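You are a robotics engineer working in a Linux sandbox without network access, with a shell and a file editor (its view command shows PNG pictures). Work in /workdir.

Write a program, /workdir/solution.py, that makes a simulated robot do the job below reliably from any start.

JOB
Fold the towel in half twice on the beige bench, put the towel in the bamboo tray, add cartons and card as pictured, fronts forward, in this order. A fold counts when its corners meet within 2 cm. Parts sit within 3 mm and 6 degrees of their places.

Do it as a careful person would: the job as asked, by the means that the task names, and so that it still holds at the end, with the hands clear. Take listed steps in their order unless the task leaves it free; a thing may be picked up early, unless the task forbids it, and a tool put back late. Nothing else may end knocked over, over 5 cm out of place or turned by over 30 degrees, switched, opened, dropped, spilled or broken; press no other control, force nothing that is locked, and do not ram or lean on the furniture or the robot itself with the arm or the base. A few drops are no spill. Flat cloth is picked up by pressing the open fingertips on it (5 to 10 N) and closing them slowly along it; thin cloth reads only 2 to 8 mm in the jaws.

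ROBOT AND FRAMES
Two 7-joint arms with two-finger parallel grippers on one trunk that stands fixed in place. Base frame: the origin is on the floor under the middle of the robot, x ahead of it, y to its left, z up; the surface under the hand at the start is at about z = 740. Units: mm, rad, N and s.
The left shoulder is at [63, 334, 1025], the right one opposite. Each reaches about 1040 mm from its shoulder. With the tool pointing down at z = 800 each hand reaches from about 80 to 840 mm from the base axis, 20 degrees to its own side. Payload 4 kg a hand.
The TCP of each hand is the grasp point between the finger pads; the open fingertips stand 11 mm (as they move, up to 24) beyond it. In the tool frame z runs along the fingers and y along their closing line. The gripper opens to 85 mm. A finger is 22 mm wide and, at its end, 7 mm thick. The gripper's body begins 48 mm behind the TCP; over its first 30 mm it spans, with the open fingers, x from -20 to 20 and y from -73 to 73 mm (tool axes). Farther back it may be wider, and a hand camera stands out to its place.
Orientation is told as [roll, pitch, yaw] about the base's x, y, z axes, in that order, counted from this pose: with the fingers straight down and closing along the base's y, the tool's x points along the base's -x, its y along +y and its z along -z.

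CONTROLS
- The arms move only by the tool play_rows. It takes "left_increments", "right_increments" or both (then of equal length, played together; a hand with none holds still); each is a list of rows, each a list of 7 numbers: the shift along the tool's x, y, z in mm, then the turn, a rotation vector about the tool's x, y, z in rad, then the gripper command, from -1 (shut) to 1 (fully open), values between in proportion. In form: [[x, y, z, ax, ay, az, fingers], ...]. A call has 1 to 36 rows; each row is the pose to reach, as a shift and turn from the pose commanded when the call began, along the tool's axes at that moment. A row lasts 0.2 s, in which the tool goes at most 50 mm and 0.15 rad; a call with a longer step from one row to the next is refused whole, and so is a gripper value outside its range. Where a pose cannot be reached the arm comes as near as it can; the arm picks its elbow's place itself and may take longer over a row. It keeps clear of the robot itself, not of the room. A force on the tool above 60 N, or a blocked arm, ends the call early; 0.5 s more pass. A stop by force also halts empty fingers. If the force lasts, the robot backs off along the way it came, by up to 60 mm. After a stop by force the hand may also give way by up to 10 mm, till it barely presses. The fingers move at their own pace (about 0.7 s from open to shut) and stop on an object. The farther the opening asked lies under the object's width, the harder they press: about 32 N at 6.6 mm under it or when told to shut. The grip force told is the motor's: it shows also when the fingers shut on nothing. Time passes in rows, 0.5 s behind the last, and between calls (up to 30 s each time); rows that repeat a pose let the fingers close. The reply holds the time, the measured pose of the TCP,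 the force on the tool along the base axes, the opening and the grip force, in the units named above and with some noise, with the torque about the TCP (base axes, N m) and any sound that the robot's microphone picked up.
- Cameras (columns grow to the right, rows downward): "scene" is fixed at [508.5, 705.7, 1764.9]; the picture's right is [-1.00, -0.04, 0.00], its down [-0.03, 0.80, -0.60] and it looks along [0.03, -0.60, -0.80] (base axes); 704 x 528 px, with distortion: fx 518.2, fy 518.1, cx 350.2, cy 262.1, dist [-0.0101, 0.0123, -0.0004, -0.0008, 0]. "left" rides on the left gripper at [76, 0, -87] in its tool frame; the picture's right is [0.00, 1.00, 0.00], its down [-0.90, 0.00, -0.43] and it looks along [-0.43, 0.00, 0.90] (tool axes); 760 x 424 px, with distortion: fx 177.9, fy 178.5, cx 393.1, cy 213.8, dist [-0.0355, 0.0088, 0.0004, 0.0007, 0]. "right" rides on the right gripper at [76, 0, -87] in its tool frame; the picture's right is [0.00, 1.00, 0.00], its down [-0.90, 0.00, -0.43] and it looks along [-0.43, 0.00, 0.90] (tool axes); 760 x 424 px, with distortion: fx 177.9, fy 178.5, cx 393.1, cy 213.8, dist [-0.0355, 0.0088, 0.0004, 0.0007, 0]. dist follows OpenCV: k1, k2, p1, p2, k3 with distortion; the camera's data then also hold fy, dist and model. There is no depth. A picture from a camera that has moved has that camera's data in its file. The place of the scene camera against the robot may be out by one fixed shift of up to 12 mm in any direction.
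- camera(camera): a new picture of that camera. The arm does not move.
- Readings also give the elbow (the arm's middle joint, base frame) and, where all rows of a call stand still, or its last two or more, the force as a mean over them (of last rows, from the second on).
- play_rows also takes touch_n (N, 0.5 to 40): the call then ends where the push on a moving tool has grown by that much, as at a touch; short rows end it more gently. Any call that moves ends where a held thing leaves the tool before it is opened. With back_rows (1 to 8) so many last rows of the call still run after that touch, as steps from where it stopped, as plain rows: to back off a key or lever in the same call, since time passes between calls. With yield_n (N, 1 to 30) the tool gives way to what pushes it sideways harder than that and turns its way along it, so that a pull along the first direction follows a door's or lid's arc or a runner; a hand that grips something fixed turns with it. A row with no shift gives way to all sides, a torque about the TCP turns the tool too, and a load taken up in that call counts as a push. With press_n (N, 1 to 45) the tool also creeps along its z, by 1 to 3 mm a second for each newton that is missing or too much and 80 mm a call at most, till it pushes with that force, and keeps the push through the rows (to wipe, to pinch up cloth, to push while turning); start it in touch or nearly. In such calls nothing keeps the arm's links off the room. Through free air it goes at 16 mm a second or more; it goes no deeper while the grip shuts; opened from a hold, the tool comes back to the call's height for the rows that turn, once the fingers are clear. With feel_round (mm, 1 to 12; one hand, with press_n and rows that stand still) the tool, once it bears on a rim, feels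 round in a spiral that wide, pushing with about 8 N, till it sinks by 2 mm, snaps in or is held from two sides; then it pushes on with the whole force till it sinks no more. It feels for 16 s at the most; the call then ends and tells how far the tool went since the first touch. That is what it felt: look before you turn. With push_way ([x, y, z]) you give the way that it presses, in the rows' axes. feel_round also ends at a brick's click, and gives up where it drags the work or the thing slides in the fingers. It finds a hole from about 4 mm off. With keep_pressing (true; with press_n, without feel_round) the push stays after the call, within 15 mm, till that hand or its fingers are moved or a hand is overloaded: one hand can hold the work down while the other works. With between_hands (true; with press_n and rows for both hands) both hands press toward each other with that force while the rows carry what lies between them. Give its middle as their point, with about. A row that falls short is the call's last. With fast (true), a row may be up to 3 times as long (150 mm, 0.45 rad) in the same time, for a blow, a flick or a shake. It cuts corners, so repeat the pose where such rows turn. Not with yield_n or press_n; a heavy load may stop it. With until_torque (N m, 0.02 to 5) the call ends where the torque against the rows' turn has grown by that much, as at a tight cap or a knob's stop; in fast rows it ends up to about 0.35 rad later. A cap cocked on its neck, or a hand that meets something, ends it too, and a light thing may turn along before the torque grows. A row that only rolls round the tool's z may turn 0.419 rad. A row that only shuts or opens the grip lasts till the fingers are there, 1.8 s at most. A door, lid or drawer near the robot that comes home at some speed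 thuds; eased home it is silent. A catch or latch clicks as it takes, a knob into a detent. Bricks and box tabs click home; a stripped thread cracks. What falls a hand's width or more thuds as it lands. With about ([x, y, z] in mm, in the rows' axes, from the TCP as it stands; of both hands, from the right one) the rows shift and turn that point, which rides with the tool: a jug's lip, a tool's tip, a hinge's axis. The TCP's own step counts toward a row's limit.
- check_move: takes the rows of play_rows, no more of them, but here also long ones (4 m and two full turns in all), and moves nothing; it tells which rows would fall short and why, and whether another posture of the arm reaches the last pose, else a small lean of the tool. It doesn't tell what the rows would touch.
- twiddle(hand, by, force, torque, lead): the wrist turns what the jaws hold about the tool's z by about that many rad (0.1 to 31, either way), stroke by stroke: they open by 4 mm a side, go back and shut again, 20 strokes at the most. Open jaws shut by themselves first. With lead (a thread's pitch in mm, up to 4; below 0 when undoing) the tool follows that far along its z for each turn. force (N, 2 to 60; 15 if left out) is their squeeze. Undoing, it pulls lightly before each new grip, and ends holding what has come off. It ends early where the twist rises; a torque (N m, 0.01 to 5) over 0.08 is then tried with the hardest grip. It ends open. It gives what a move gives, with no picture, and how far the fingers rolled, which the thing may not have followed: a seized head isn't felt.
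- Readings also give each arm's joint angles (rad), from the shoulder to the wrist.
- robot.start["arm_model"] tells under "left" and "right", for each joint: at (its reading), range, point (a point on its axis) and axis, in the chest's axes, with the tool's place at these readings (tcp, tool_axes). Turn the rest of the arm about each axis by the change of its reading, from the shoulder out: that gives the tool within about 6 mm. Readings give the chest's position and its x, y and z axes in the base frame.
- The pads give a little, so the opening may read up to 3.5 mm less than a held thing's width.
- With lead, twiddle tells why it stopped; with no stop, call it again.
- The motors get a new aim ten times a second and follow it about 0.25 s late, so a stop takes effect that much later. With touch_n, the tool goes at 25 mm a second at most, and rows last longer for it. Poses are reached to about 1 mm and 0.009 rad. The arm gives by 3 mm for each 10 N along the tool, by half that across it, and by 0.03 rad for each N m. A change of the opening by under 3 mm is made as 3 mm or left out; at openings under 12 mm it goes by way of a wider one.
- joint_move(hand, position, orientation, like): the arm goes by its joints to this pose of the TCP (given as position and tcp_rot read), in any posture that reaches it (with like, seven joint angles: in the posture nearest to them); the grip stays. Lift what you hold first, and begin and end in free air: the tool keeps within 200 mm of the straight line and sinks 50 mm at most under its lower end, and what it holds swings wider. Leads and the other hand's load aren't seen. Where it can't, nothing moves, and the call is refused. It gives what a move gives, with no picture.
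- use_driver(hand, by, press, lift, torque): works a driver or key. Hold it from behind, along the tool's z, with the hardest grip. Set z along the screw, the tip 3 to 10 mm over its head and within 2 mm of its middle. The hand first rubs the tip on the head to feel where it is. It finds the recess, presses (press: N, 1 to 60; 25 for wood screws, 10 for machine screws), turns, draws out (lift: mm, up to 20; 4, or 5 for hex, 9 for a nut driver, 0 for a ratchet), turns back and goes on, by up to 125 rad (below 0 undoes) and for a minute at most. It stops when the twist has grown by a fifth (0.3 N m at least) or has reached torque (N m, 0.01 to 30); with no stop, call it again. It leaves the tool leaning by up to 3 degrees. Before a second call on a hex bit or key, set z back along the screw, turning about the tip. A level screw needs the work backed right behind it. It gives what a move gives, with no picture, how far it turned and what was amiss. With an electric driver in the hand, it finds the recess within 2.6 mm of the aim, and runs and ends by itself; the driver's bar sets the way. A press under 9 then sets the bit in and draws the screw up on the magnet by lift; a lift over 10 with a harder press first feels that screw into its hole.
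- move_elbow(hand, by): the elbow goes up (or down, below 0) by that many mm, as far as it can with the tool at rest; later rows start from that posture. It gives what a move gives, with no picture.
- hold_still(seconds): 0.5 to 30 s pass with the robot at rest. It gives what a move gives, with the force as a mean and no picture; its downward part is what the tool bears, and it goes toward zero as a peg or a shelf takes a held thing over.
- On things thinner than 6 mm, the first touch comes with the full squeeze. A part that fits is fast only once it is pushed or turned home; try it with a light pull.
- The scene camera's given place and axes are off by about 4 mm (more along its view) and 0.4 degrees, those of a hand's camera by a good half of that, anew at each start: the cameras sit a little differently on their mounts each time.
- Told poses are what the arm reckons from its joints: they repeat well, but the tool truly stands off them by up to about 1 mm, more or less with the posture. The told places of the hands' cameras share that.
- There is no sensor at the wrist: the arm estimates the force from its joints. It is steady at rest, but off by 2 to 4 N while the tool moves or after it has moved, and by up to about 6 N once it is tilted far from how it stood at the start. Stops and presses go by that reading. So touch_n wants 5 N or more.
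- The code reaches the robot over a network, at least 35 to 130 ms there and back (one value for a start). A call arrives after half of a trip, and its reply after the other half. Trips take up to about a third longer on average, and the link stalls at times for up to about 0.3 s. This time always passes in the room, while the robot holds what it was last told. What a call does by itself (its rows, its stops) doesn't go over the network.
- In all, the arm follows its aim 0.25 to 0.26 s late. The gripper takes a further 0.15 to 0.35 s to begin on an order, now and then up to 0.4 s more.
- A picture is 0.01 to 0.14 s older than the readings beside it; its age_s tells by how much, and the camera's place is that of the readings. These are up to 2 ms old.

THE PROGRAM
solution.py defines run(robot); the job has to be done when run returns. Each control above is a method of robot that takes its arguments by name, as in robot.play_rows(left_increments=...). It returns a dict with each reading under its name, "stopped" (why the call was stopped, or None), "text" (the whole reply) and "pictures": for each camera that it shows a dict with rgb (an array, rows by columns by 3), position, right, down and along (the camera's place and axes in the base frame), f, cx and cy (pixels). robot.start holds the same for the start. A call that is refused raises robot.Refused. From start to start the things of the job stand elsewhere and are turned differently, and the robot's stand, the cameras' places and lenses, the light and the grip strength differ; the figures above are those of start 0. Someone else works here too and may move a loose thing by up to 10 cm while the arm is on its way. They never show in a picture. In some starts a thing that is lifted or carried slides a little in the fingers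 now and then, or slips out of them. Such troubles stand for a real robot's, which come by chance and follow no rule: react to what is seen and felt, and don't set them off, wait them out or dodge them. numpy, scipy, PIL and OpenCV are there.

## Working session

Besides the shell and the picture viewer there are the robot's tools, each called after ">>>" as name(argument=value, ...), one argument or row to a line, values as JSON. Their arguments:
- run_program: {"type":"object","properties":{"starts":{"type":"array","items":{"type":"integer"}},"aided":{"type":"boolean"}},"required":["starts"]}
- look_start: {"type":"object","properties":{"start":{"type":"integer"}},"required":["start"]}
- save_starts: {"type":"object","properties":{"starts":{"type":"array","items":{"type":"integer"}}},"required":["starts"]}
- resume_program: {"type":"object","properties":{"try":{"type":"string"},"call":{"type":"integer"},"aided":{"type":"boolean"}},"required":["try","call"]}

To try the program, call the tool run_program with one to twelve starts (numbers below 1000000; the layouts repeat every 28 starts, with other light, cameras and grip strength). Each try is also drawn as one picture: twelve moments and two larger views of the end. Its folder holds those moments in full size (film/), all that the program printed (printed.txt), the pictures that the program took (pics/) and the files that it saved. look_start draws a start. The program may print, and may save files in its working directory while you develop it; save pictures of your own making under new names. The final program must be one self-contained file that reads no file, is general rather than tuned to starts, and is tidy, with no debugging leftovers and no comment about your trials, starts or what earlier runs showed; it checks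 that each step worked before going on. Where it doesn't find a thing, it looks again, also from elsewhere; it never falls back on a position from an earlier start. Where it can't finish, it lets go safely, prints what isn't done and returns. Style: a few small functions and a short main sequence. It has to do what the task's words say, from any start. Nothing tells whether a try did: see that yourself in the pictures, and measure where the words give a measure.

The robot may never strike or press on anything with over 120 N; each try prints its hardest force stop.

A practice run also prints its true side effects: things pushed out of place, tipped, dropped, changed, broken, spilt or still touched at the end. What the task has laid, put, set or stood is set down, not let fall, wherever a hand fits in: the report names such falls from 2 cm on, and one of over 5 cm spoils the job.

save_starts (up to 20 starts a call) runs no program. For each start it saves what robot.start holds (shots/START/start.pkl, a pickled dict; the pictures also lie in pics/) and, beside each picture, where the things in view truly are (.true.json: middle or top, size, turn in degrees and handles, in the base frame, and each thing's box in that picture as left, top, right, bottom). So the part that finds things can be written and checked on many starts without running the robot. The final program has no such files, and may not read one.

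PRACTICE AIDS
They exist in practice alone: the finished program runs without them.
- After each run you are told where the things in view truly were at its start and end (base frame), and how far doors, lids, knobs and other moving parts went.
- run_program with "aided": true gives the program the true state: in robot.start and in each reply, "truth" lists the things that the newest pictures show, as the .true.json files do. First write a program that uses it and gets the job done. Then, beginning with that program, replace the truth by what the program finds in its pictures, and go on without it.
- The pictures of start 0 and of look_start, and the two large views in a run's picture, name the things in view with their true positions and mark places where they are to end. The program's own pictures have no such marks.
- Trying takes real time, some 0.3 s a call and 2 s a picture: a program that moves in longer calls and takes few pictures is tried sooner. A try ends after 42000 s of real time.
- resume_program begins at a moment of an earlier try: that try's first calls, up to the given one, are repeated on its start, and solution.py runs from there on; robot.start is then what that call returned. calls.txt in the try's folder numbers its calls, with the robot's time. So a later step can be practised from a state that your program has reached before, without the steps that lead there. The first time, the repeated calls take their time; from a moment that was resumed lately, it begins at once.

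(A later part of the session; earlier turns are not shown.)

```bash
cd /workdir && cut -c1-260 runs/016_start2/log.txt | head -60; for s in 0 1 4 5 6 9 11 14 16 21 22; do echo "== $s"; grep -E "^(#|!)|left the tool|thud|NOTE" runs/016_start$s/log.txt | cut -c1-250; grep -c '> aim' runs/016_start$s/log.txt; done
```

```text
variant 4
  [9] l [400,540,1021,90,0,0] e=[-0.5,0.4,0.7,0.0,-0.1,-0.1] F=[-0.1,-0.7,0.7] w=85.3 ff=0.0 q7=2.2 q3=0.4 | r [480,-330,1041,-90,0,0] e=[0.0,-0.5,0.9,-0.0,0.1,0.2] F=[-0.2,-0.1,0.7] w=85.3 ff=0.1 q7=1.5 q3=-0.3 []  
  [10] r [480,-329,1040,-90,0,0] e=[-0.1,0.8,-0.4,-0.2,0.1,0.2] F=[-0.2,-0.6,1.1] w=85.3 ff=0.1 q7=1.5 q3=-0.3 []  
  pic 0 right view:lookout
> camera_mount right = {'right': array([ 75.4,   1.8, -87.9])}
  [12] r [591,-312,969,-90,0,0] e=[0.5,0.5,0.1,0.3,-0.2,-0.2] F=[-0.7,0.4,0.4] w=85.3 ff=0.1 q7=1.4 q3=-0.3 []  
  pic 1 right view:lookout
> find_tray = (<571.1,-251.8,739.5|-0.1>,)
  [15] r [493,-548,939,-90,0,0] e=[-1.2,-0.5,-1.3,0.2,0.1,-0.2] F=[0.5,0.2,0.3] w=85.3 ff=0.0 q7=1.9 q3=-0.3 []  
  pic 2 right view:lookout
> front_scores blue = [0.23999999463558197,0.07000000029802322,0.3799999952316284,0.019999999552965164]
> examine blue = <497.9,-487.2,739.8|-133.4>
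  [18] r [498,-486,905,-134,0,0] e=[-0.1,0.9,0.4,-0.3,0.1,0.2] F=[-0.5,0.9,1.9] w=85.3 ff=0.2 q7=1.1 q3=-0.1 []  
  pic 3 right view:pick
  [19] r [499,-487,905,-134,0,0] e=[0.9,-0.9,0.2,-0.1,0.2,0.2] F=[-0.6,0.2,0.3] w=64.3 ff=0.0 q7=1.1 q3=-0.1 []  
  [22] r [498,-486,858,-134,0,0] e=[-0.3,0.2,0.2,-0.1,-0.2,-0.4] F=[0.2,-0.1,1.2] w=64.3 ff=0.1 q7=1.1 q3=-0.1 ['touch_n']  
  [23] r [498,-486,858,-134,0,0] e=[0.1,-0.2,0.1,-0.0,-0.1,-0.1] F=[0.4,0.0,1.1] w=43.5 ff=9.8 q7=1.1 q3=-0.1 []  
> pick blue = <-0.1,0.0,118.3|180.0>
> way_round = None
  [25] r [499,-486,961,-134,0,0] e=[0.6,0.1,0.8,0.0,-0.0,0.4] F=[-1.0,0.7,-1.3] w=40.1 ff=0.0 q7=1.1 q3=-0.1 []  
  [25] r [508,-479,961,-132,0,0] e=[-200.5,-176.7,0.4,-42.2,-0.5,-0.1] F=[-1.1,-0.3,-0.1] w=40.1 ff=0.0 q7=1.1 q3=-0.1 [] stopped in row 1 (right hand): the held thing left the tool; the commanded pose is now the measured one NOTE ['stopped in row 1 (right han
# trouble stopped in row 1 (right hand): the held thing left the tool; the commanded pose is now the measured one
  [26] r [508,-478,960,-132,0,0] e=[0.3,0.3,-0.4,-0.0,0.0,0.1] F=[-0.6,0.2,0.0] w=63.9 ff=0.0 q7=1.1 q3=-0.1 []  
  [28] r [507,-478,1012,-132,0,0] e=[-0.5,0.0,0.0,0.0,0.0,0.0] F=[0.3,0.8,-0.6] w=63.9 ff=0.0 q7=1.1 q3=-0.1 []  
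  [30] r [591,-312,970,-90,0,0] e=[0.1,0.1,0.1,-0.0,0.0,0.1] F=[-0.5,-1.1,1.7] w=85.3 ff=0.1 q7=1.4 q3=-0.3 []  
  pic 4 right view:lookout
> find_tray = (<571.2,-252.0,739.6|-0.2>,)
> is_seated blue = False
  [32] r [480,-330,1040,-90,0,0] e=[0.0,-0.4,-0.4,-0.1,-0.0,-0.2] F=[-0.7,1.4,-0.1] w=85.3 ff=0.1 q7=1.5 q3=-0.3 []  
  pic 5 right view:lookout
  [34] r [421,-545,940,-90,0,0] e=[-0.1,-0.3,0.1,-0.1,0.1,-0.1] F=[1.0,0.8,0.3] w=85.3 ff=0.0 q7=2.0 q3=-0.2 []  
  pic 6 right view:lookout
> front_scores blue = [0.09000000357627869,0.07999999821186066,-0.029999999329447746,0.14000000059604645]
  [40] r [417,-465,940,-270,0,0] e=[0.3,0.9,0.5,0.0,-0.1,-0.0] F=[-0.6,-0.8,0.8] w=85.3 ff=0.1 q7=-1.0 q3=0.4 []  
  pic 7 right view:lookout
> examine blue = None
  [47] r [600,-400,980,-90,0,0] e=[-0.2,0.2,-0.5,0.3,-0.0,0.2] F=[-0.6,0.7,-0.3] w=85.3 ff=0.1 q7=1.6 q3=-0.3 []  
  pic 8 right view:lookout
  [49] r [450,-547,940,-90,0,0] e=[-0.6,-0.2,-0.5,-0.3,0.1,-0.0] F=[0.1,0.8,1.4] w=85.3 ff=0.1 q7=1.9 q3=-0.3 []  
  pic 9 right view:lookout
> front_scores blue = [-0.019999999552965164,0.23000000417232513,-0.009999999776482582,0.18000000715255737]
  [55] r [420,-471,940,-270,0,0] e=[0.1,-0.3,-0.1,0.1,-0.1,-0.2] F=[-1.2,-0.1,0.0] w=85.3 ff=0.0 q7=-1.0 q3=0.4 []  
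  pic 10 right view:lookout
> examine blue = None
  [61] r [400,-419,980,-90,0,0] e=[-0.3,0.6,0.4,0.1,0.3,0.0] F=[0.0,-0.5,-0.5] w=85.3 ff=0.1 q7=1.8 q3=-0.2 []  
  pic 11 right view:lookout
  [63] r [408,-549,940,-90,0,0] e=[-0.5,-0.8,0.3,-0.0,-0.3,-0.1] F=[-1.1,0.8,0.2] w=85.3 ff=0.0 q7=2.1 q3=-0.1 []  
  pic 12 right view:lookout
> examine blue = None
  [66] r [600,-219,980,-90,0,0] e=[0.5,0.7,-0.4,-0.1,0.0,0.2] F=[0.0,0.2,-0.1] w=85.3 ff=0.0 q7=1.3 q3=-0.2 []  
  pic 13 right view:lookout
  [69] r [461,-514,940,-90,0,0] e=[0.5,-0.4,0.4,-0.1,0.2,0.1] F=[-0.4,0.7,-0.2] w=85.3 ff=0.1 q7=1.9 q3=-0.1 []  
  pic 14 right view:lookout
> front_scores blue = [0.10999999940395355,0.1599999964237213,0.18000000715255737,0.1599999964237213]
  [75] r [428,-466,939,-270,0,0] e=[0.2,-0.2,-0.8,0.2,0.0,-0.3] F=[-0.7,-0.1,1.6] w=85.3 ff=0.0 q7=-1.0 q3=0.6 []  
  pic 15 right view:lookout
> examine blue = None
  [81] r [399,-130,1018,-90,0,0] e=[-0.8,0.3,-1.5,-0.0,-0.1,0.2] F=[0.9,-0.9,0.4] w=85.3 ff=0.1 q7=1.0 q3=-0.2 []  
  pic 16 right view:lookout
! add_item the blue carton was not found standing
== 0
  [31] r [710,-299,864,-90,-1,0] e=[-0.3,-0.5,6.4,0.0,-0.1,0.1] F=[0.0,0.8,0.4] w=43.6 ff=12.0 q7=1.6 q3=0.2 ['touch_n'] stopped in row 8 (right hand): the force on the tool changed by as much as was asked; the commanded pose now lies on the row's li
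  [61] r [709,-207,831,-90,-1,0] e=[-0.5,0.3,7.5,0.0,-0.1,0.3] F=[1.0,-0.4,-0.6] w=39.2 ff=11.3 q7=1.3 q3=-0.1 ['touch_n'] stopped in row 8 (right hand): the force on the tool changed by as much as was asked; the commanded pose now lies on the row's 
  [94] r [454,-254,797,-89,0,0] e=[-0.0,1.2,8.6,-0.1,-0.1,0.1] F=[1.2,0.1,1.3] w=2.8 ff=26.8 q7=1.2 q3=-0.2 ['touch_n'] stopped in row 8 (right hand): the force on the tool changed by as much as was asked; the commanded pose now lies on the row's lin
3
== 1
  [37] r [611,-300,864,-90,-1,1] e=[-0.1,-0.6,6.5,-0.0,-0.1,0.1] F=[-1.8,-0.2,0.3] w=43.2 ff=18.8 q7=1.4 q3=-0.2 ['touch_n'] stopped in row 8 (right hand): the force on the tool changed by as much as was asked; the commanded pose now lies on the row'
  [74] r [611,-208,830,-90,-1,0] e=[0.8,-0.0,7.8,-0.0,0.1,-0.1] F=[-1.4,0.2,-0.1] w=38.8 ff=15.5 q7=1.1 q3=-0.4 ['touch_n'] stopped in row 8 (right hand): the force on the tool changed by as much as was asked; the commanded pose now lies on the row's
  [104] r [355,-253,798,-89,0,0] e=[0.4,-0.1,6.9,0.1,0.1,0.1] F=[-1.8,0.9,1.3] w=2.8 ff=36.9 q7=0.8 q3=-0.4 ['touch_n'] stopped in row 7 (right hand): the force on the tool changed by as much as was asked; the commanded pose now lies on the row's lin
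3
== 4
  [31] r [610,-249,864,-90,-1,0] e=[0.1,-0.1,4.5,-0.1,0.1,-0.0] F=[1.0,-1.2,0.9] w=43.6 ff=13.5 q7=1.1 q3=-0.5 ['touch_n'] stopped in row 8 (right hand): the force on the tool changed by as much as was asked; the commanded pose now lies on the row's 
  [57] r [610,-158,830,-90,-1,0] e=[0.2,-0.4,6.2,0.1,0.2,0.2] F=[0.5,-1.3,0.4] w=38.9 ff=12.3 q7=1.0 q3=-0.4 ['touch_n'] stopped in row 8 (right hand): the force on the tool changed by as much as was asked; the commanded pose now lies on the row's li
  [85] r [355,-207,816,-90,1,0] e=[0.1,-3.4,26.5,-0.2,0.0,-0.3] F=[1.7,-1.8,1.7] w=2.9 ff=30.6 q7=0.7 q3=-0.5 ['touch_n'] stopped in row 3 (right hand): the force on the tool changed by as much as was asked; the commanded pose now lies on the row's l
  [89] r [355,-204,798,-90,1,0] e=[0.2,0.0,8.0,-0.1,-0.1,0.2] F=[1.3,-1.5,1.0] w=2.9 ff=30.7 q7=0.7 q3=-0.4 ['touch_n'] stopped in row 7 (right hand): the force on the tool changed by as much as was asked; the commanded pose now lies on the row's lin
4
== 5
  [36] r [760,-249,864,-90,9,0] e=[-0.2,0.5,4.8,0.2,0.1,0.1] F=[1.6,1.0,2.4] w=43.6 ff=14.5 q7=1.4 q3=-0.3 ['touch_n'] stopped in row 8 (right hand): the force on the tool changed by as much as was asked; the commanded pose now lies on the row's line
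  [73] r [754,-157,853,-90,-1,0] e=[-5.2,-0.4,30.4,0.2,-0.0,0.1] F=[0.9,-0.7,0.6] w=39.3 ff=11.7 q7=1.2 q3=-0.6 ['touch_n'] stopped in row 4 (right hand): the force on the tool changed by as much as was asked; the commanded pose now lies on the row's
  [79] r [756,-158,853,-90,-2,0] e=[-3.4,-0.8,30.7,0.3,-0.0,0.1] F=[0.6,0.2,2.3] w=39.3 ff=12.2 q7=1.3 q3=-0.6 ['touch_n'] stopped in row 4 (right hand): the force on the tool changed by as much as was asked; the commanded pose now lies on the row's 
  [85] r [755,-159,853,-91,-2,0] e=[-5.7,-2.4,31.3,-0.1,-0.2,0.2] F=[1.3,-1.4,1.8] w=39.3 ff=11.9 q7=1.2 q3=-0.6 ['touch_n'] stopped in row 4 (right hand): the force on the tool changed by as much as was asked; the commanded pose now lies on the row'
  [92] r [754,-158,852,-91,-2,0] e=[-3.7,-1.6,30.7,0.0,0.1,0.2] F=[0.7,-0.4,-0.7] w=39.3 ff=11.8 q7=1.2 q3=-0.6 ['touch_n'] stopped in row 4 (right hand): the force on the tool changed by as much as was asked; the commanded pose now lies on the row's
  [98] r [755,-157,852,-91,-3,-1] e=[-3.7,-2.5,30.5,0.1,0.1,-0.1] F=[-0.3,-0.8,1.9] w=39.3 ff=12.6 q7=1.2 q3=-0.6 ['touch_n'] stopped in row 4 (right hand): the force on the tool changed by as much as was asked; the commanded pose now lies on the row
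  [105] r [754,-159,852,-91,-3,0] e=[-5.2,-1.8,30.2,-0.1,-0.0,0.5] F=[0.8,1.1,1.2] w=39.3 ff=12.0 q7=1.2 q3=-0.6 ['touch_n'] stopped in row 4 (right hand): the force on the tool changed by as much as was asked; the commanded pose now lies on the row'
  [111] r [754,-157,852,-90,-3,-1] e=[-6.3,-1.9,30.9,0.5,0.4,0.1] F=[0.0,-0.8,0.8] w=39.3 ff=12.0 q7=1.2 q3=-0.5 ['touch_n'] stopped in row 4 (right hand): the force on the tool changed by as much as was asked; the commanded pose now lies on the row'
  [117] r [754,-158,852,-91,-4,-1] e=[-3.9,-1.0,31.4,-0.1,-0.0,0.1] F=[0.3,-0.8,0.7] w=39.3 ff=12.6 q7=1.2 q3=-0.5 ['touch_n'] stopped in row 3 (right hand): the force on the tool changed by as much as was asked; the commanded pose now lies on the ro
! insert the pink carton does not go into its seat
# trouble the pink carton does not go into its seat
  [129] r [758,-374,823,-339,0,0] e=[0.7,-0.1,3.1,0.1,0.2,0.1] F=[-0.3,-1.2,2.7] w=39.3 ff=12.1 q7=-2.6 q3=0.3 ['touch_n'] stopped in row 11 (right hand): the force on the tool changed by as much as was asked; the commanded pose now lies on the row's
  [172] r [753,-160,854,-90,-1,0] e=[-6.7,-2.6,30.7,-0.0,0.3,-0.2] F=[-0.7,-1.6,0.7] w=38.9 ff=13.5 q7=1.2 q3=-0.8 ['touch_n'] stopped in row 3 (right hand): the force on the tool changed by as much as was asked; the commanded pose now lies on the ro
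  [177] r [752,-160,854,-90,-2,0] e=[-7.8,-2.6,30.7,0.1,0.1,-0.3] F=[0.7,-0.2,2.1] w=38.9 ff=14.0 q7=1.2 q3=-0.8 ['touch_n'] stopped in row 3 (right hand): the force on the tool changed by as much as was asked; the commanded pose now lies on the row'
  [183] r [753,-160,854,-90,-2,0] e=[-7.8,-2.7,30.1,0.1,0.3,0.1] F=[0.7,0.3,-0.1] w=38.9 ff=13.5 q7=1.2 q3=-0.8 ['touch_n'] stopped in row 4 (right hand): the force on the tool changed by as much as was asked; the commanded pose now lies on the row's
  [189] r [751,-160,854,-91,-3,0] e=[-6.9,-2.6,31.3,-0.4,-0.4,0.1] F=[1.2,0.2,1.0] w=38.9 ff=14.0 q7=1.2 q3=-0.7 ['touch_n'] stopped in row 4 (right hand): the force on the tool changed by as much as was asked; the commanded pose now lies on the row'
  [195] r [751,-158,854,-91,-3,0] e=[-7.9,-2.6,31.2,-0.2,0.1,0.2] F=[0.6,-0.1,2.5] w=38.9 ff=13.8 q7=1.2 q3=-0.7 ['touch_n'] stopped in row 4 (right hand): the force on the tool changed by as much as was asked; the commanded pose now lies on the row'
  [201] r [752,-161,854,-90,-3,0] e=[-7.4,-2.4,30.9,0.2,-0.0,-0.1] F=[1.2,0.0,0.5] w=39.3 ff=14.2 q7=1.2 q3=-0.7 ['touch_n'] stopped in row 4 (right hand): the force on the tool changed by as much as was asked; the commanded pose now lies on the row'
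  [207] r [751,-159,854,-90,-4,0] e=[-9.3,-3.1,30.9,0.3,-0.1,0.2] F=[-0.5,0.8,1.2] w=39.3 ff=13.2 q7=1.2 q3=-0.7 ['touch_n'] stopped in row 4 (right hand): the force on the tool changed by as much as was asked; the commanded pose now lies on the row'
  [213] r [751,-159,854,-91,-5,0] e=[-6.4,-0.6,30.8,-0.2,0.0,0.1] F=[-1.0,-0.2,0.8] w=39.3 ff=14.1 q7=1.2 q3=-0.7 ['touch_n'] stopped in row 4 (right hand): the force on the tool changed by as much as was asked; the commanded pose now lies on the row
! insert the pink carton does not go into its seat
# trouble the pink carton does not go into its seat
  [225] r [757,-374,825,-339,0,0] e=[0.1,-0.5,4.8,-0.1,-0.4,-0.0] F=[-0.6,0.9,1.5] w=39.3 ff=14.3 q7=-2.7 q3=0.1 ['touch_n'] stopped in row 11 (right hand): the force on the tool changed by as much as was asked; the commanded pose now lies on the row
  [268] r [760,-159,829,-90,4,0] e=[0.4,-0.5,5.9,0.3,0.5,-0.2] F=[0.4,-0.2,2.0] w=38.9 ff=13.8 q7=1.2 q3=-1.0 ['touch_n'] stopped in row 8 (right hand): the force on the tool changed by as much as was asked; the commanded pose now lies on the row's l
  [296] r [505,-204,798,-90,0,0] e=[0.4,0.1,7.9,-0.1,-0.2,-0.1] F=[1.3,-0.3,2.2] w=2.6 ff=28.1 q7=0.5 q3=-1.0 ['touch_n'] stopped in row 7 (right hand): the force on the tool changed by as much as was asked; the commanded pose now lies on the row's l
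19
== 6
  [27] r [423,-435,908,-179,0,0] e=[0.0,-0.1,0.6,-0.1,0.1,-0.1] F=[0.0,1.6,0.2] w=40.1 ff=0.0 q7=0.4 q3=0.3 [] stopped in row 4 (right hand): the held thing left the tool; the commanded pose is now the measured one NOTE ['stopped in row 4 (right hand
# trouble stopped in row 4 (right hand): the held thing left the tool; the commanded pose is now the measured one
  [57] r [660,-250,863,-90,-1,-1] e=[0.1,-0.1,4.4,0.2,0.0,0.0] F=[-0.3,0.1,-1.1] w=43.5 ff=8.0 q7=1.4 q3=-0.1 ['touch_n'] stopped in row 8 (right hand): the force on the tool changed by as much as was asked; the commanded pose now lies on the row's l
  [84] r [660,-159,831,-90,-2,0] e=[1.1,-0.3,7.4,0.3,-0.0,-0.1] F=[-0.3,0.8,-1.1] w=39.1 ff=8.1 q7=1.2 q3=-0.1 ['touch_n'] stopped in row 8 (right hand): the force on the tool changed by as much as was asked; the commanded pose now lies on the row's 
  [116] r [406,-204,798,-90,0,0] e=[0.5,-0.0,7.7,0.0,0.0,-0.2] F=[0.1,2.6,1.8] w=2.9 ff=16.1 q7=1.0 q3=-0.2 ['touch_n'] stopped in row 7 (right hand): the force on the tool changed by as much as was asked; the commanded pose now lies on the row's lin
3
== 9
  [38] r [560,-348,864,-90,-1,0] e=[1.0,-0.8,4.3,0.1,0.2,0.1] F=[1.3,0.2,2.0] w=43.6 ff=11.7 q7=1.5 q3=-0.2 ['touch_n'] stopped in row 8 (right hand): the force on the tool changed by as much as was asked; the commanded pose now lies on the row's lin
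  [62] r [558,-257,831,-90,-1,0] e=[-0.4,-0.3,6.2,0.2,-0.1,0.1] F=[-1.2,-1.4,-1.0] w=39.3 ff=10.5 q7=1.3 q3=-0.2 ['touch_n'] stopped in row 8 (right hand): the force on the tool changed by as much as was asked; the commanded pose now lies on the row'
  [91] r [305,-303,814,-89,1,0] e=[0.9,0.1,26.9,0.3,0.0,-0.4] F=[-0.1,2.2,-0.4] w=2.9 ff=22.5 q7=1.1 q3=-0.3 ['touch_n'] stopped in row 3 (right hand): the force on the tool changed by as much as was asked; the commanded pose now lies on the row's li
  [100] r [305,-304,814,-90,1,0] e=[0.8,-0.1,27.1,-0.1,-0.3,0.1] F=[-0.9,1.5,-0.4] w=2.9 ff=22.9 q7=1.1 q3=-0.3 ['touch_n'] stopped in row 3 (right hand): the force on the tool changed by as much as was asked; the commanded pose now lies on the row's
  [109] r [305,-303,798,-90,1,0] e=[-0.2,0.4,10.3,-0.3,-0.1,0.3] F=[-1.4,0.6,-0.8] w=2.9 ff=23.1 q7=1.1 q3=-0.3 ['touch_n'] stopped in row 7 (right hand): the force on the tool changed by as much as was asked; the commanded pose now lies on the row's
5
== 11
  [35] r [610,-350,864,-90,-1,0] e=[-0.6,-0.1,6.2,-0.1,-0.3,0.0] F=[-0.4,-1.4,1.4] w=43.6 ff=11.0 q7=1.7 q3=0.1 ['touch_n'] stopped in row 8 (right hand): the force on the tool changed by as much as was asked; the commanded pose now lies on the row's
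  [62] r [610,-260,830,-90,-1,0] e=[-0.2,-0.9,7.6,0.1,0.1,0.2] F=[0.1,-0.8,-0.8] w=39.1 ff=8.2 q7=1.4 q3=0.0 ['touch_n'] stopped in row 8 (right hand): the force on the tool changed by as much as was asked; the commanded pose now lies on the row's li
  [90] r [356,-308,816,-90,0,0] e=[1.2,-3.3,28.4,0.2,-0.4,0.0] F=[-1.6,-0.1,-0.2] w=2.9 ff=25.2 q7=1.4 q3=-0.1 ['touch_n'] stopped in row 3 (right hand): the force on the tool changed by as much as was asked; the commanded pose now lies on the row's 
  [93] r [354,-306,815,-90,1,0] e=[-0.7,-0.2,26.8,-0.4,-0.0,-0.3] F=[-0.9,-1.6,-0.3] w=2.9 ff=24.5 q7=1.4 q3=-0.1 ['touch_n'] stopped in row 3 (right hand): the force on the tool changed by as much as was asked; the commanded pose now lies on the row
  [101] r [357,-308,815,-90,1,0] e=[1.4,-2.9,26.6,0.4,0.1,-0.1] F=[-0.8,-1.6,3.8] w=2.9 ff=24.9 q7=1.4 q3=-0.2 ['touch_n'] stopped in row 3 (right hand): the force on the tool changed by as much as was asked; the commanded pose now lies on the row's 
  [106] r [353,-304,816,-90,1,0] e=[-0.5,0.5,26.6,0.2,-0.2,-0.2] F=[-1.2,-1.1,1.2] w=2.9 ff=24.7 q7=1.4 q3=-0.2 ['touch_n'] stopped in row 3 (right hand): the force on the tool changed by as much as was asked; the commanded pose now lies on the row's
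  [114] r [356,-306,815,-90,1,1] e=[1.0,-2.1,26.5,-0.2,-0.3,0.2] F=[0.2,-0.9,1.1] w=2.9 ff=25.4 q7=1.4 q3=-0.2 ['touch_n'] stopped in row 3 (right hand): the force on the tool changed by as much as was asked; the commanded pose now lies on the row's 
  [120] r [355,-306,815,-90,2,1] e=[0.2,0.4,26.7,-0.2,0.3,-0.1] F=[-0.5,-0.7,1.2] w=2.9 ff=25.2 q7=1.4 q3=-0.2 ['touch_n'] stopped in row 3 (right hand): the force on the tool changed by as much as was asked; the commanded pose now lies on the row's 
  [127] r [356,-303,797,-90,2,1] e=[-0.7,0.0,8.4,0.2,0.3,-0.0] F=[-0.4,0.2,2.1] w=2.9 ff=25.0 q7=1.4 q3=-0.2 ['touch_n'] stopped in row 7 (right hand): the force on the tool changed by as much as was asked; the commanded pose now lies on the row's li
9
== 14
  [34] r [761,-200,865,-90,14,0] e=[0.5,-0.3,5.4,-0.3,0.2,-0.1] F=[1.7,0.5,1.3] w=43.6 ff=8.9 q7=1.3 q3=-0.7 ['touch_n'] stopped in row 8 (right hand): the force on the tool changed by as much as was asked; the commanded pose now lies on the row's li
  [64] r [760,-108,831,-90,13,0] e=[0.5,-0.2,6.7,-0.1,-0.1,-0.2] F=[1.3,2.0,1.1] w=39.3 ff=8.4 q7=1.2 q3=-0.7 ['touch_n'] stopped in row 8 (right hand): the force on the tool changed by as much as was asked; the commanded pose now lies on the row's l
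  [94] r [506,-155,814,-89,1,0] e=[0.9,2.7,26.4,0.0,-0.3,-0.0] F=[0.3,1.3,1.0] w=2.9 ff=19.4 q7=0.7 q3=-0.7 ['touch_n'] stopped in row 4 (right hand): the force on the tool changed by as much as was asked; the commanded pose now lies on the row's lin
  [99] r [505,-155,814,-89,1,0] e=[0.1,-0.3,24.9,-0.2,-0.3,-0.1] F=[1.0,0.5,0.1] w=2.9 ff=19.0 q7=0.7 q3=-0.7 ['touch_n'] stopped in row 4 (right hand): the force on the tool changed by as much as was asked; the commanded pose now lies on the row's l
  [102] r [505,-154,813,-89,1,0] e=[-0.5,0.3,23.4,0.3,0.1,-0.1] F=[0.3,0.1,1.1] w=2.9 ff=19.2 q7=0.7 q3=-0.7 ['touch_n'] stopped in row 4 (right hand): the force on the tool changed by as much as was asked; the commanded pose now lies on the row's li
  [111] r [504,-156,814,-89,2,0] e=[0.7,-0.3,24.8,-0.3,-0.1,0.1] F=[2.2,0.2,-1.1] w=2.9 ff=19.0 q7=0.7 q3=-0.7 ['touch_n'] stopped in row 4 (right hand): the force on the tool changed by as much as was asked; the commanded pose now lies on the row's 
  [119] r [504,-159,815,-88,3,0] e=[-0.4,-3.2,26.2,0.4,0.0,-0.2] F=[0.1,0.8,0.5] w=2.9 ff=19.3 q7=0.8 q3=-0.7 ['touch_n'] stopped in row 3 (right hand): the force on the tool changed by as much as was asked; the commanded pose now lies on the row's l
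  [127] r [504,-160,814,-89,4,1] e=[0.2,-0.9,25.9,-0.3,-0.1,0.2] F=[1.2,0.3,0.3] w=2.9 ff=18.7 q7=0.8 q3=-0.7 ['touch_n'] stopped in row 4 (right hand): the force on the tool changed by as much as was asked; the commanded pose now lies on the row's l
  [135] r [506,-159,814,-89,4,0] e=[0.2,-3.1,25.0,-0.2,-0.5,0.1] F=[2.4,0.9,0.8] w=2.9 ff=18.7 q7=0.8 q3=-0.7 ['touch_n'] stopped in row 3 (right hand): the force on the tool changed by as much as was asked; the commanded pose now lies on the row's l
  [143] r [503,-158,814,-88,5,0] e=[0.3,-1.0,24.3,0.2,-0.2,-0.1] F=[1.6,0.7,0.7] w=2.9 ff=18.7 q7=0.8 q3=-0.7 ['touch_n'] stopped in row 4 (right hand): the force on the tool changed by as much as was asked; the commanded pose now lies on the row's l
! insert the price card does not go into its seat
# trouble the price card does not go into its seat
  [150] r [519,-296,798,-177,0,0] e=[-0.3,-0.4,5.6,0.1,-0.2,0.1] F=[1.2,1.3,0.9] w=2.9 ff=18.9 q7=-0.2 q3=-0.3 ['touch_n'] stopped in row 10 (right hand): the force on the tool changed by as much as was asked; the commanded pose now lies on the row's
  [180] r [505,-155,798,-89,1,0] e=[0.2,0.3,7.4,-0.1,-0.1,0.2] F=[1.4,0.6,3.0] w=2.9 ff=19.3 q7=0.7 q3=-0.6 ['touch_n'] stopped in row 7 (right hand): the force on the tool changed by as much as was asked; the commanded pose now lies on the row's lin
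11
== 16
  [30] r [560,-149,864,-90,-2,0] e=[-0.3,-0.3,6.4,0.2,-0.4,-0.1] F=[-1.2,-0.6,0.9] w=43.2 ff=11.5 q7=0.9 q3=-0.5 ['touch_n'] stopped in row 8 (right hand): the force on the tool changed by as much as was asked; the commanded pose now lies on the row'
  [53] r [560,-58,830,-90,-1,0] e=[-0.5,0.2,7.1,-0.2,0.1,-0.2] F=[-0.9,-0.5,-0.3] w=39.2 ff=9.2 q7=0.8 q3=-0.4 ['touch_n'] stopped in row 8 (right hand): the force on the tool changed by as much as was asked; the commanded pose now lies on the row's 
  [81] r [305,-104,798,-90,0,0] e=[0.1,0.3,6.6,0.0,-0.1,-0.0] F=[-2.4,0.4,1.7] w=2.9 ff=25.3 q7=0.1 q3=-0.6 ['touch_n'] stopped in row 7 (right hand): the force on the tool changed by as much as was asked; the commanded pose now lies on the row's lin
3
== 21
  [42] r [560,-302,864,-90,-1,0] e=[0.5,-0.7,5.5,-0.0,-0.4,-0.1] F=[0.1,0.2,0.7] w=43.6 ff=8.2 q7=1.3 q3=-0.3 ['touch_n'] stopped in row 8 (right hand): the force on the tool changed by as much as was asked; the commanded pose now lies on the row's l
  [82] r [560,-209,830,-90,-6,0] e=[0.4,-0.0,6.4,0.1,0.2,0.1] F=[-0.8,-0.7,0.0] w=39.1 ff=8.0 q7=0.8 q3=-0.7 ['touch_n'] stopped in row 8 (right hand): the force on the tool changed by as much as was asked; the commanded pose now lies on the row's li
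  [112] r [305,-254,799,-90,1,0] e=[-0.4,0.3,7.9,0.0,0.2,-0.2] F=[1.6,1.1,0.2] w=2.9 ff=22.4 q7=0.4 q3=-0.7 ['touch_n'] stopped in row 7 (right hand): the force on the tool changed by as much as was asked; the commanded pose now lies on the row's lin
! aim the tray is no longer where it was
! insert the tray is no longer where it was
# trouble the tray is no longer where it was
  [141] r [304,-253,809,-89,0,-1] e=[0.6,0.2,15.8,0.1,-0.4,-1.2] F=[1.2,1.7,1.6] w=2.9 ff=22.1 q7=0.3 q3=-0.8 ['touch_n'] stopped in row 9 (right hand): the force on the tool changed by as much as was asked; the commanded pose now lies on the row's l
  [170] r [307,-254,813,-88,1,0] e=[0.6,0.7,24.0,-0.1,-0.1,0.1] F=[0.3,2.0,-0.5] w=2.9 ff=22.0 q7=0.5 q3=-0.8 ['touch_n'] stopped in row 4 (right hand): the force on the tool changed by as much as was asked; the commanded pose now lies on the row's l
  [176] r [306,-254,813,-88,1,0] e=[0.6,0.1,23.5,-0.0,-0.1,-0.1] F=[-0.9,0.9,0.4] w=2.9 ff=21.6 q7=0.5 q3=-0.8 ['touch_n'] stopped in row 4 (right hand): the force on the tool changed by as much as was asked; the commanded pose now lies on the row's 
  [181] r [306,-254,797,-88,1,0] e=[-0.5,0.6,7.5,-0.1,-0.2,-0.2] F=[-1.0,0.3,2.7] w=2.9 ff=21.8 q7=0.4 q3=-0.7 ['touch_n'] stopped in row 7 (right hand): the force on the tool changed by as much as was asked; the commanded pose now lies on the row's 
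6
== 22
  [34] r [610,-147,867,-90,-1,0] e=[0.1,0.0,4.6,0.1,-0.0,0.3] F=[0.4,0.4,1.5] w=43.1 ff=12.0 q7=1.0 q3=-0.5 ['touch_n'] stopped in row 8 (right hand): the force on the tool changed by as much as was asked; the commanded pose now lies on the row's lin
  [62] r [609,-56,830,-90,-1,0] e=[0.1,0.4,6.8,-0.1,0.1,0.1] F=[-0.2,-0.8,0.6] w=39.1 ff=11.8 q7=0.8 q3=-0.4 ['touch_n'] stopped in row 8 (right hand): the force on the tool changed by as much as was asked; the commanded pose now lies on the row's li
  [92] r [355,-105,815,-89,0,0] e=[0.4,3.5,30.1,0.1,-0.3,0.1] F=[-0.5,0.2,0.5] w=2.8 ff=37.3 q7=0.5 q3=-0.5 ['touch_n'] stopped in row 3 (right hand): the force on the tool changed by as much as was asked; the commanded pose now lies on the row's lin
  [98] r [355,-102,797,-89,1,0] e=[0.7,0.5,8.2,-0.0,0.4,-0.1] F=[-0.2,-0.5,0.6] w=2.8 ff=37.7 q7=0.4 q3=-0.5 ['touch_n'] stopped in row 7 (right hand): the force on the tool changed by as much as was asked; the commanded pose now lies on the row's li
4
```

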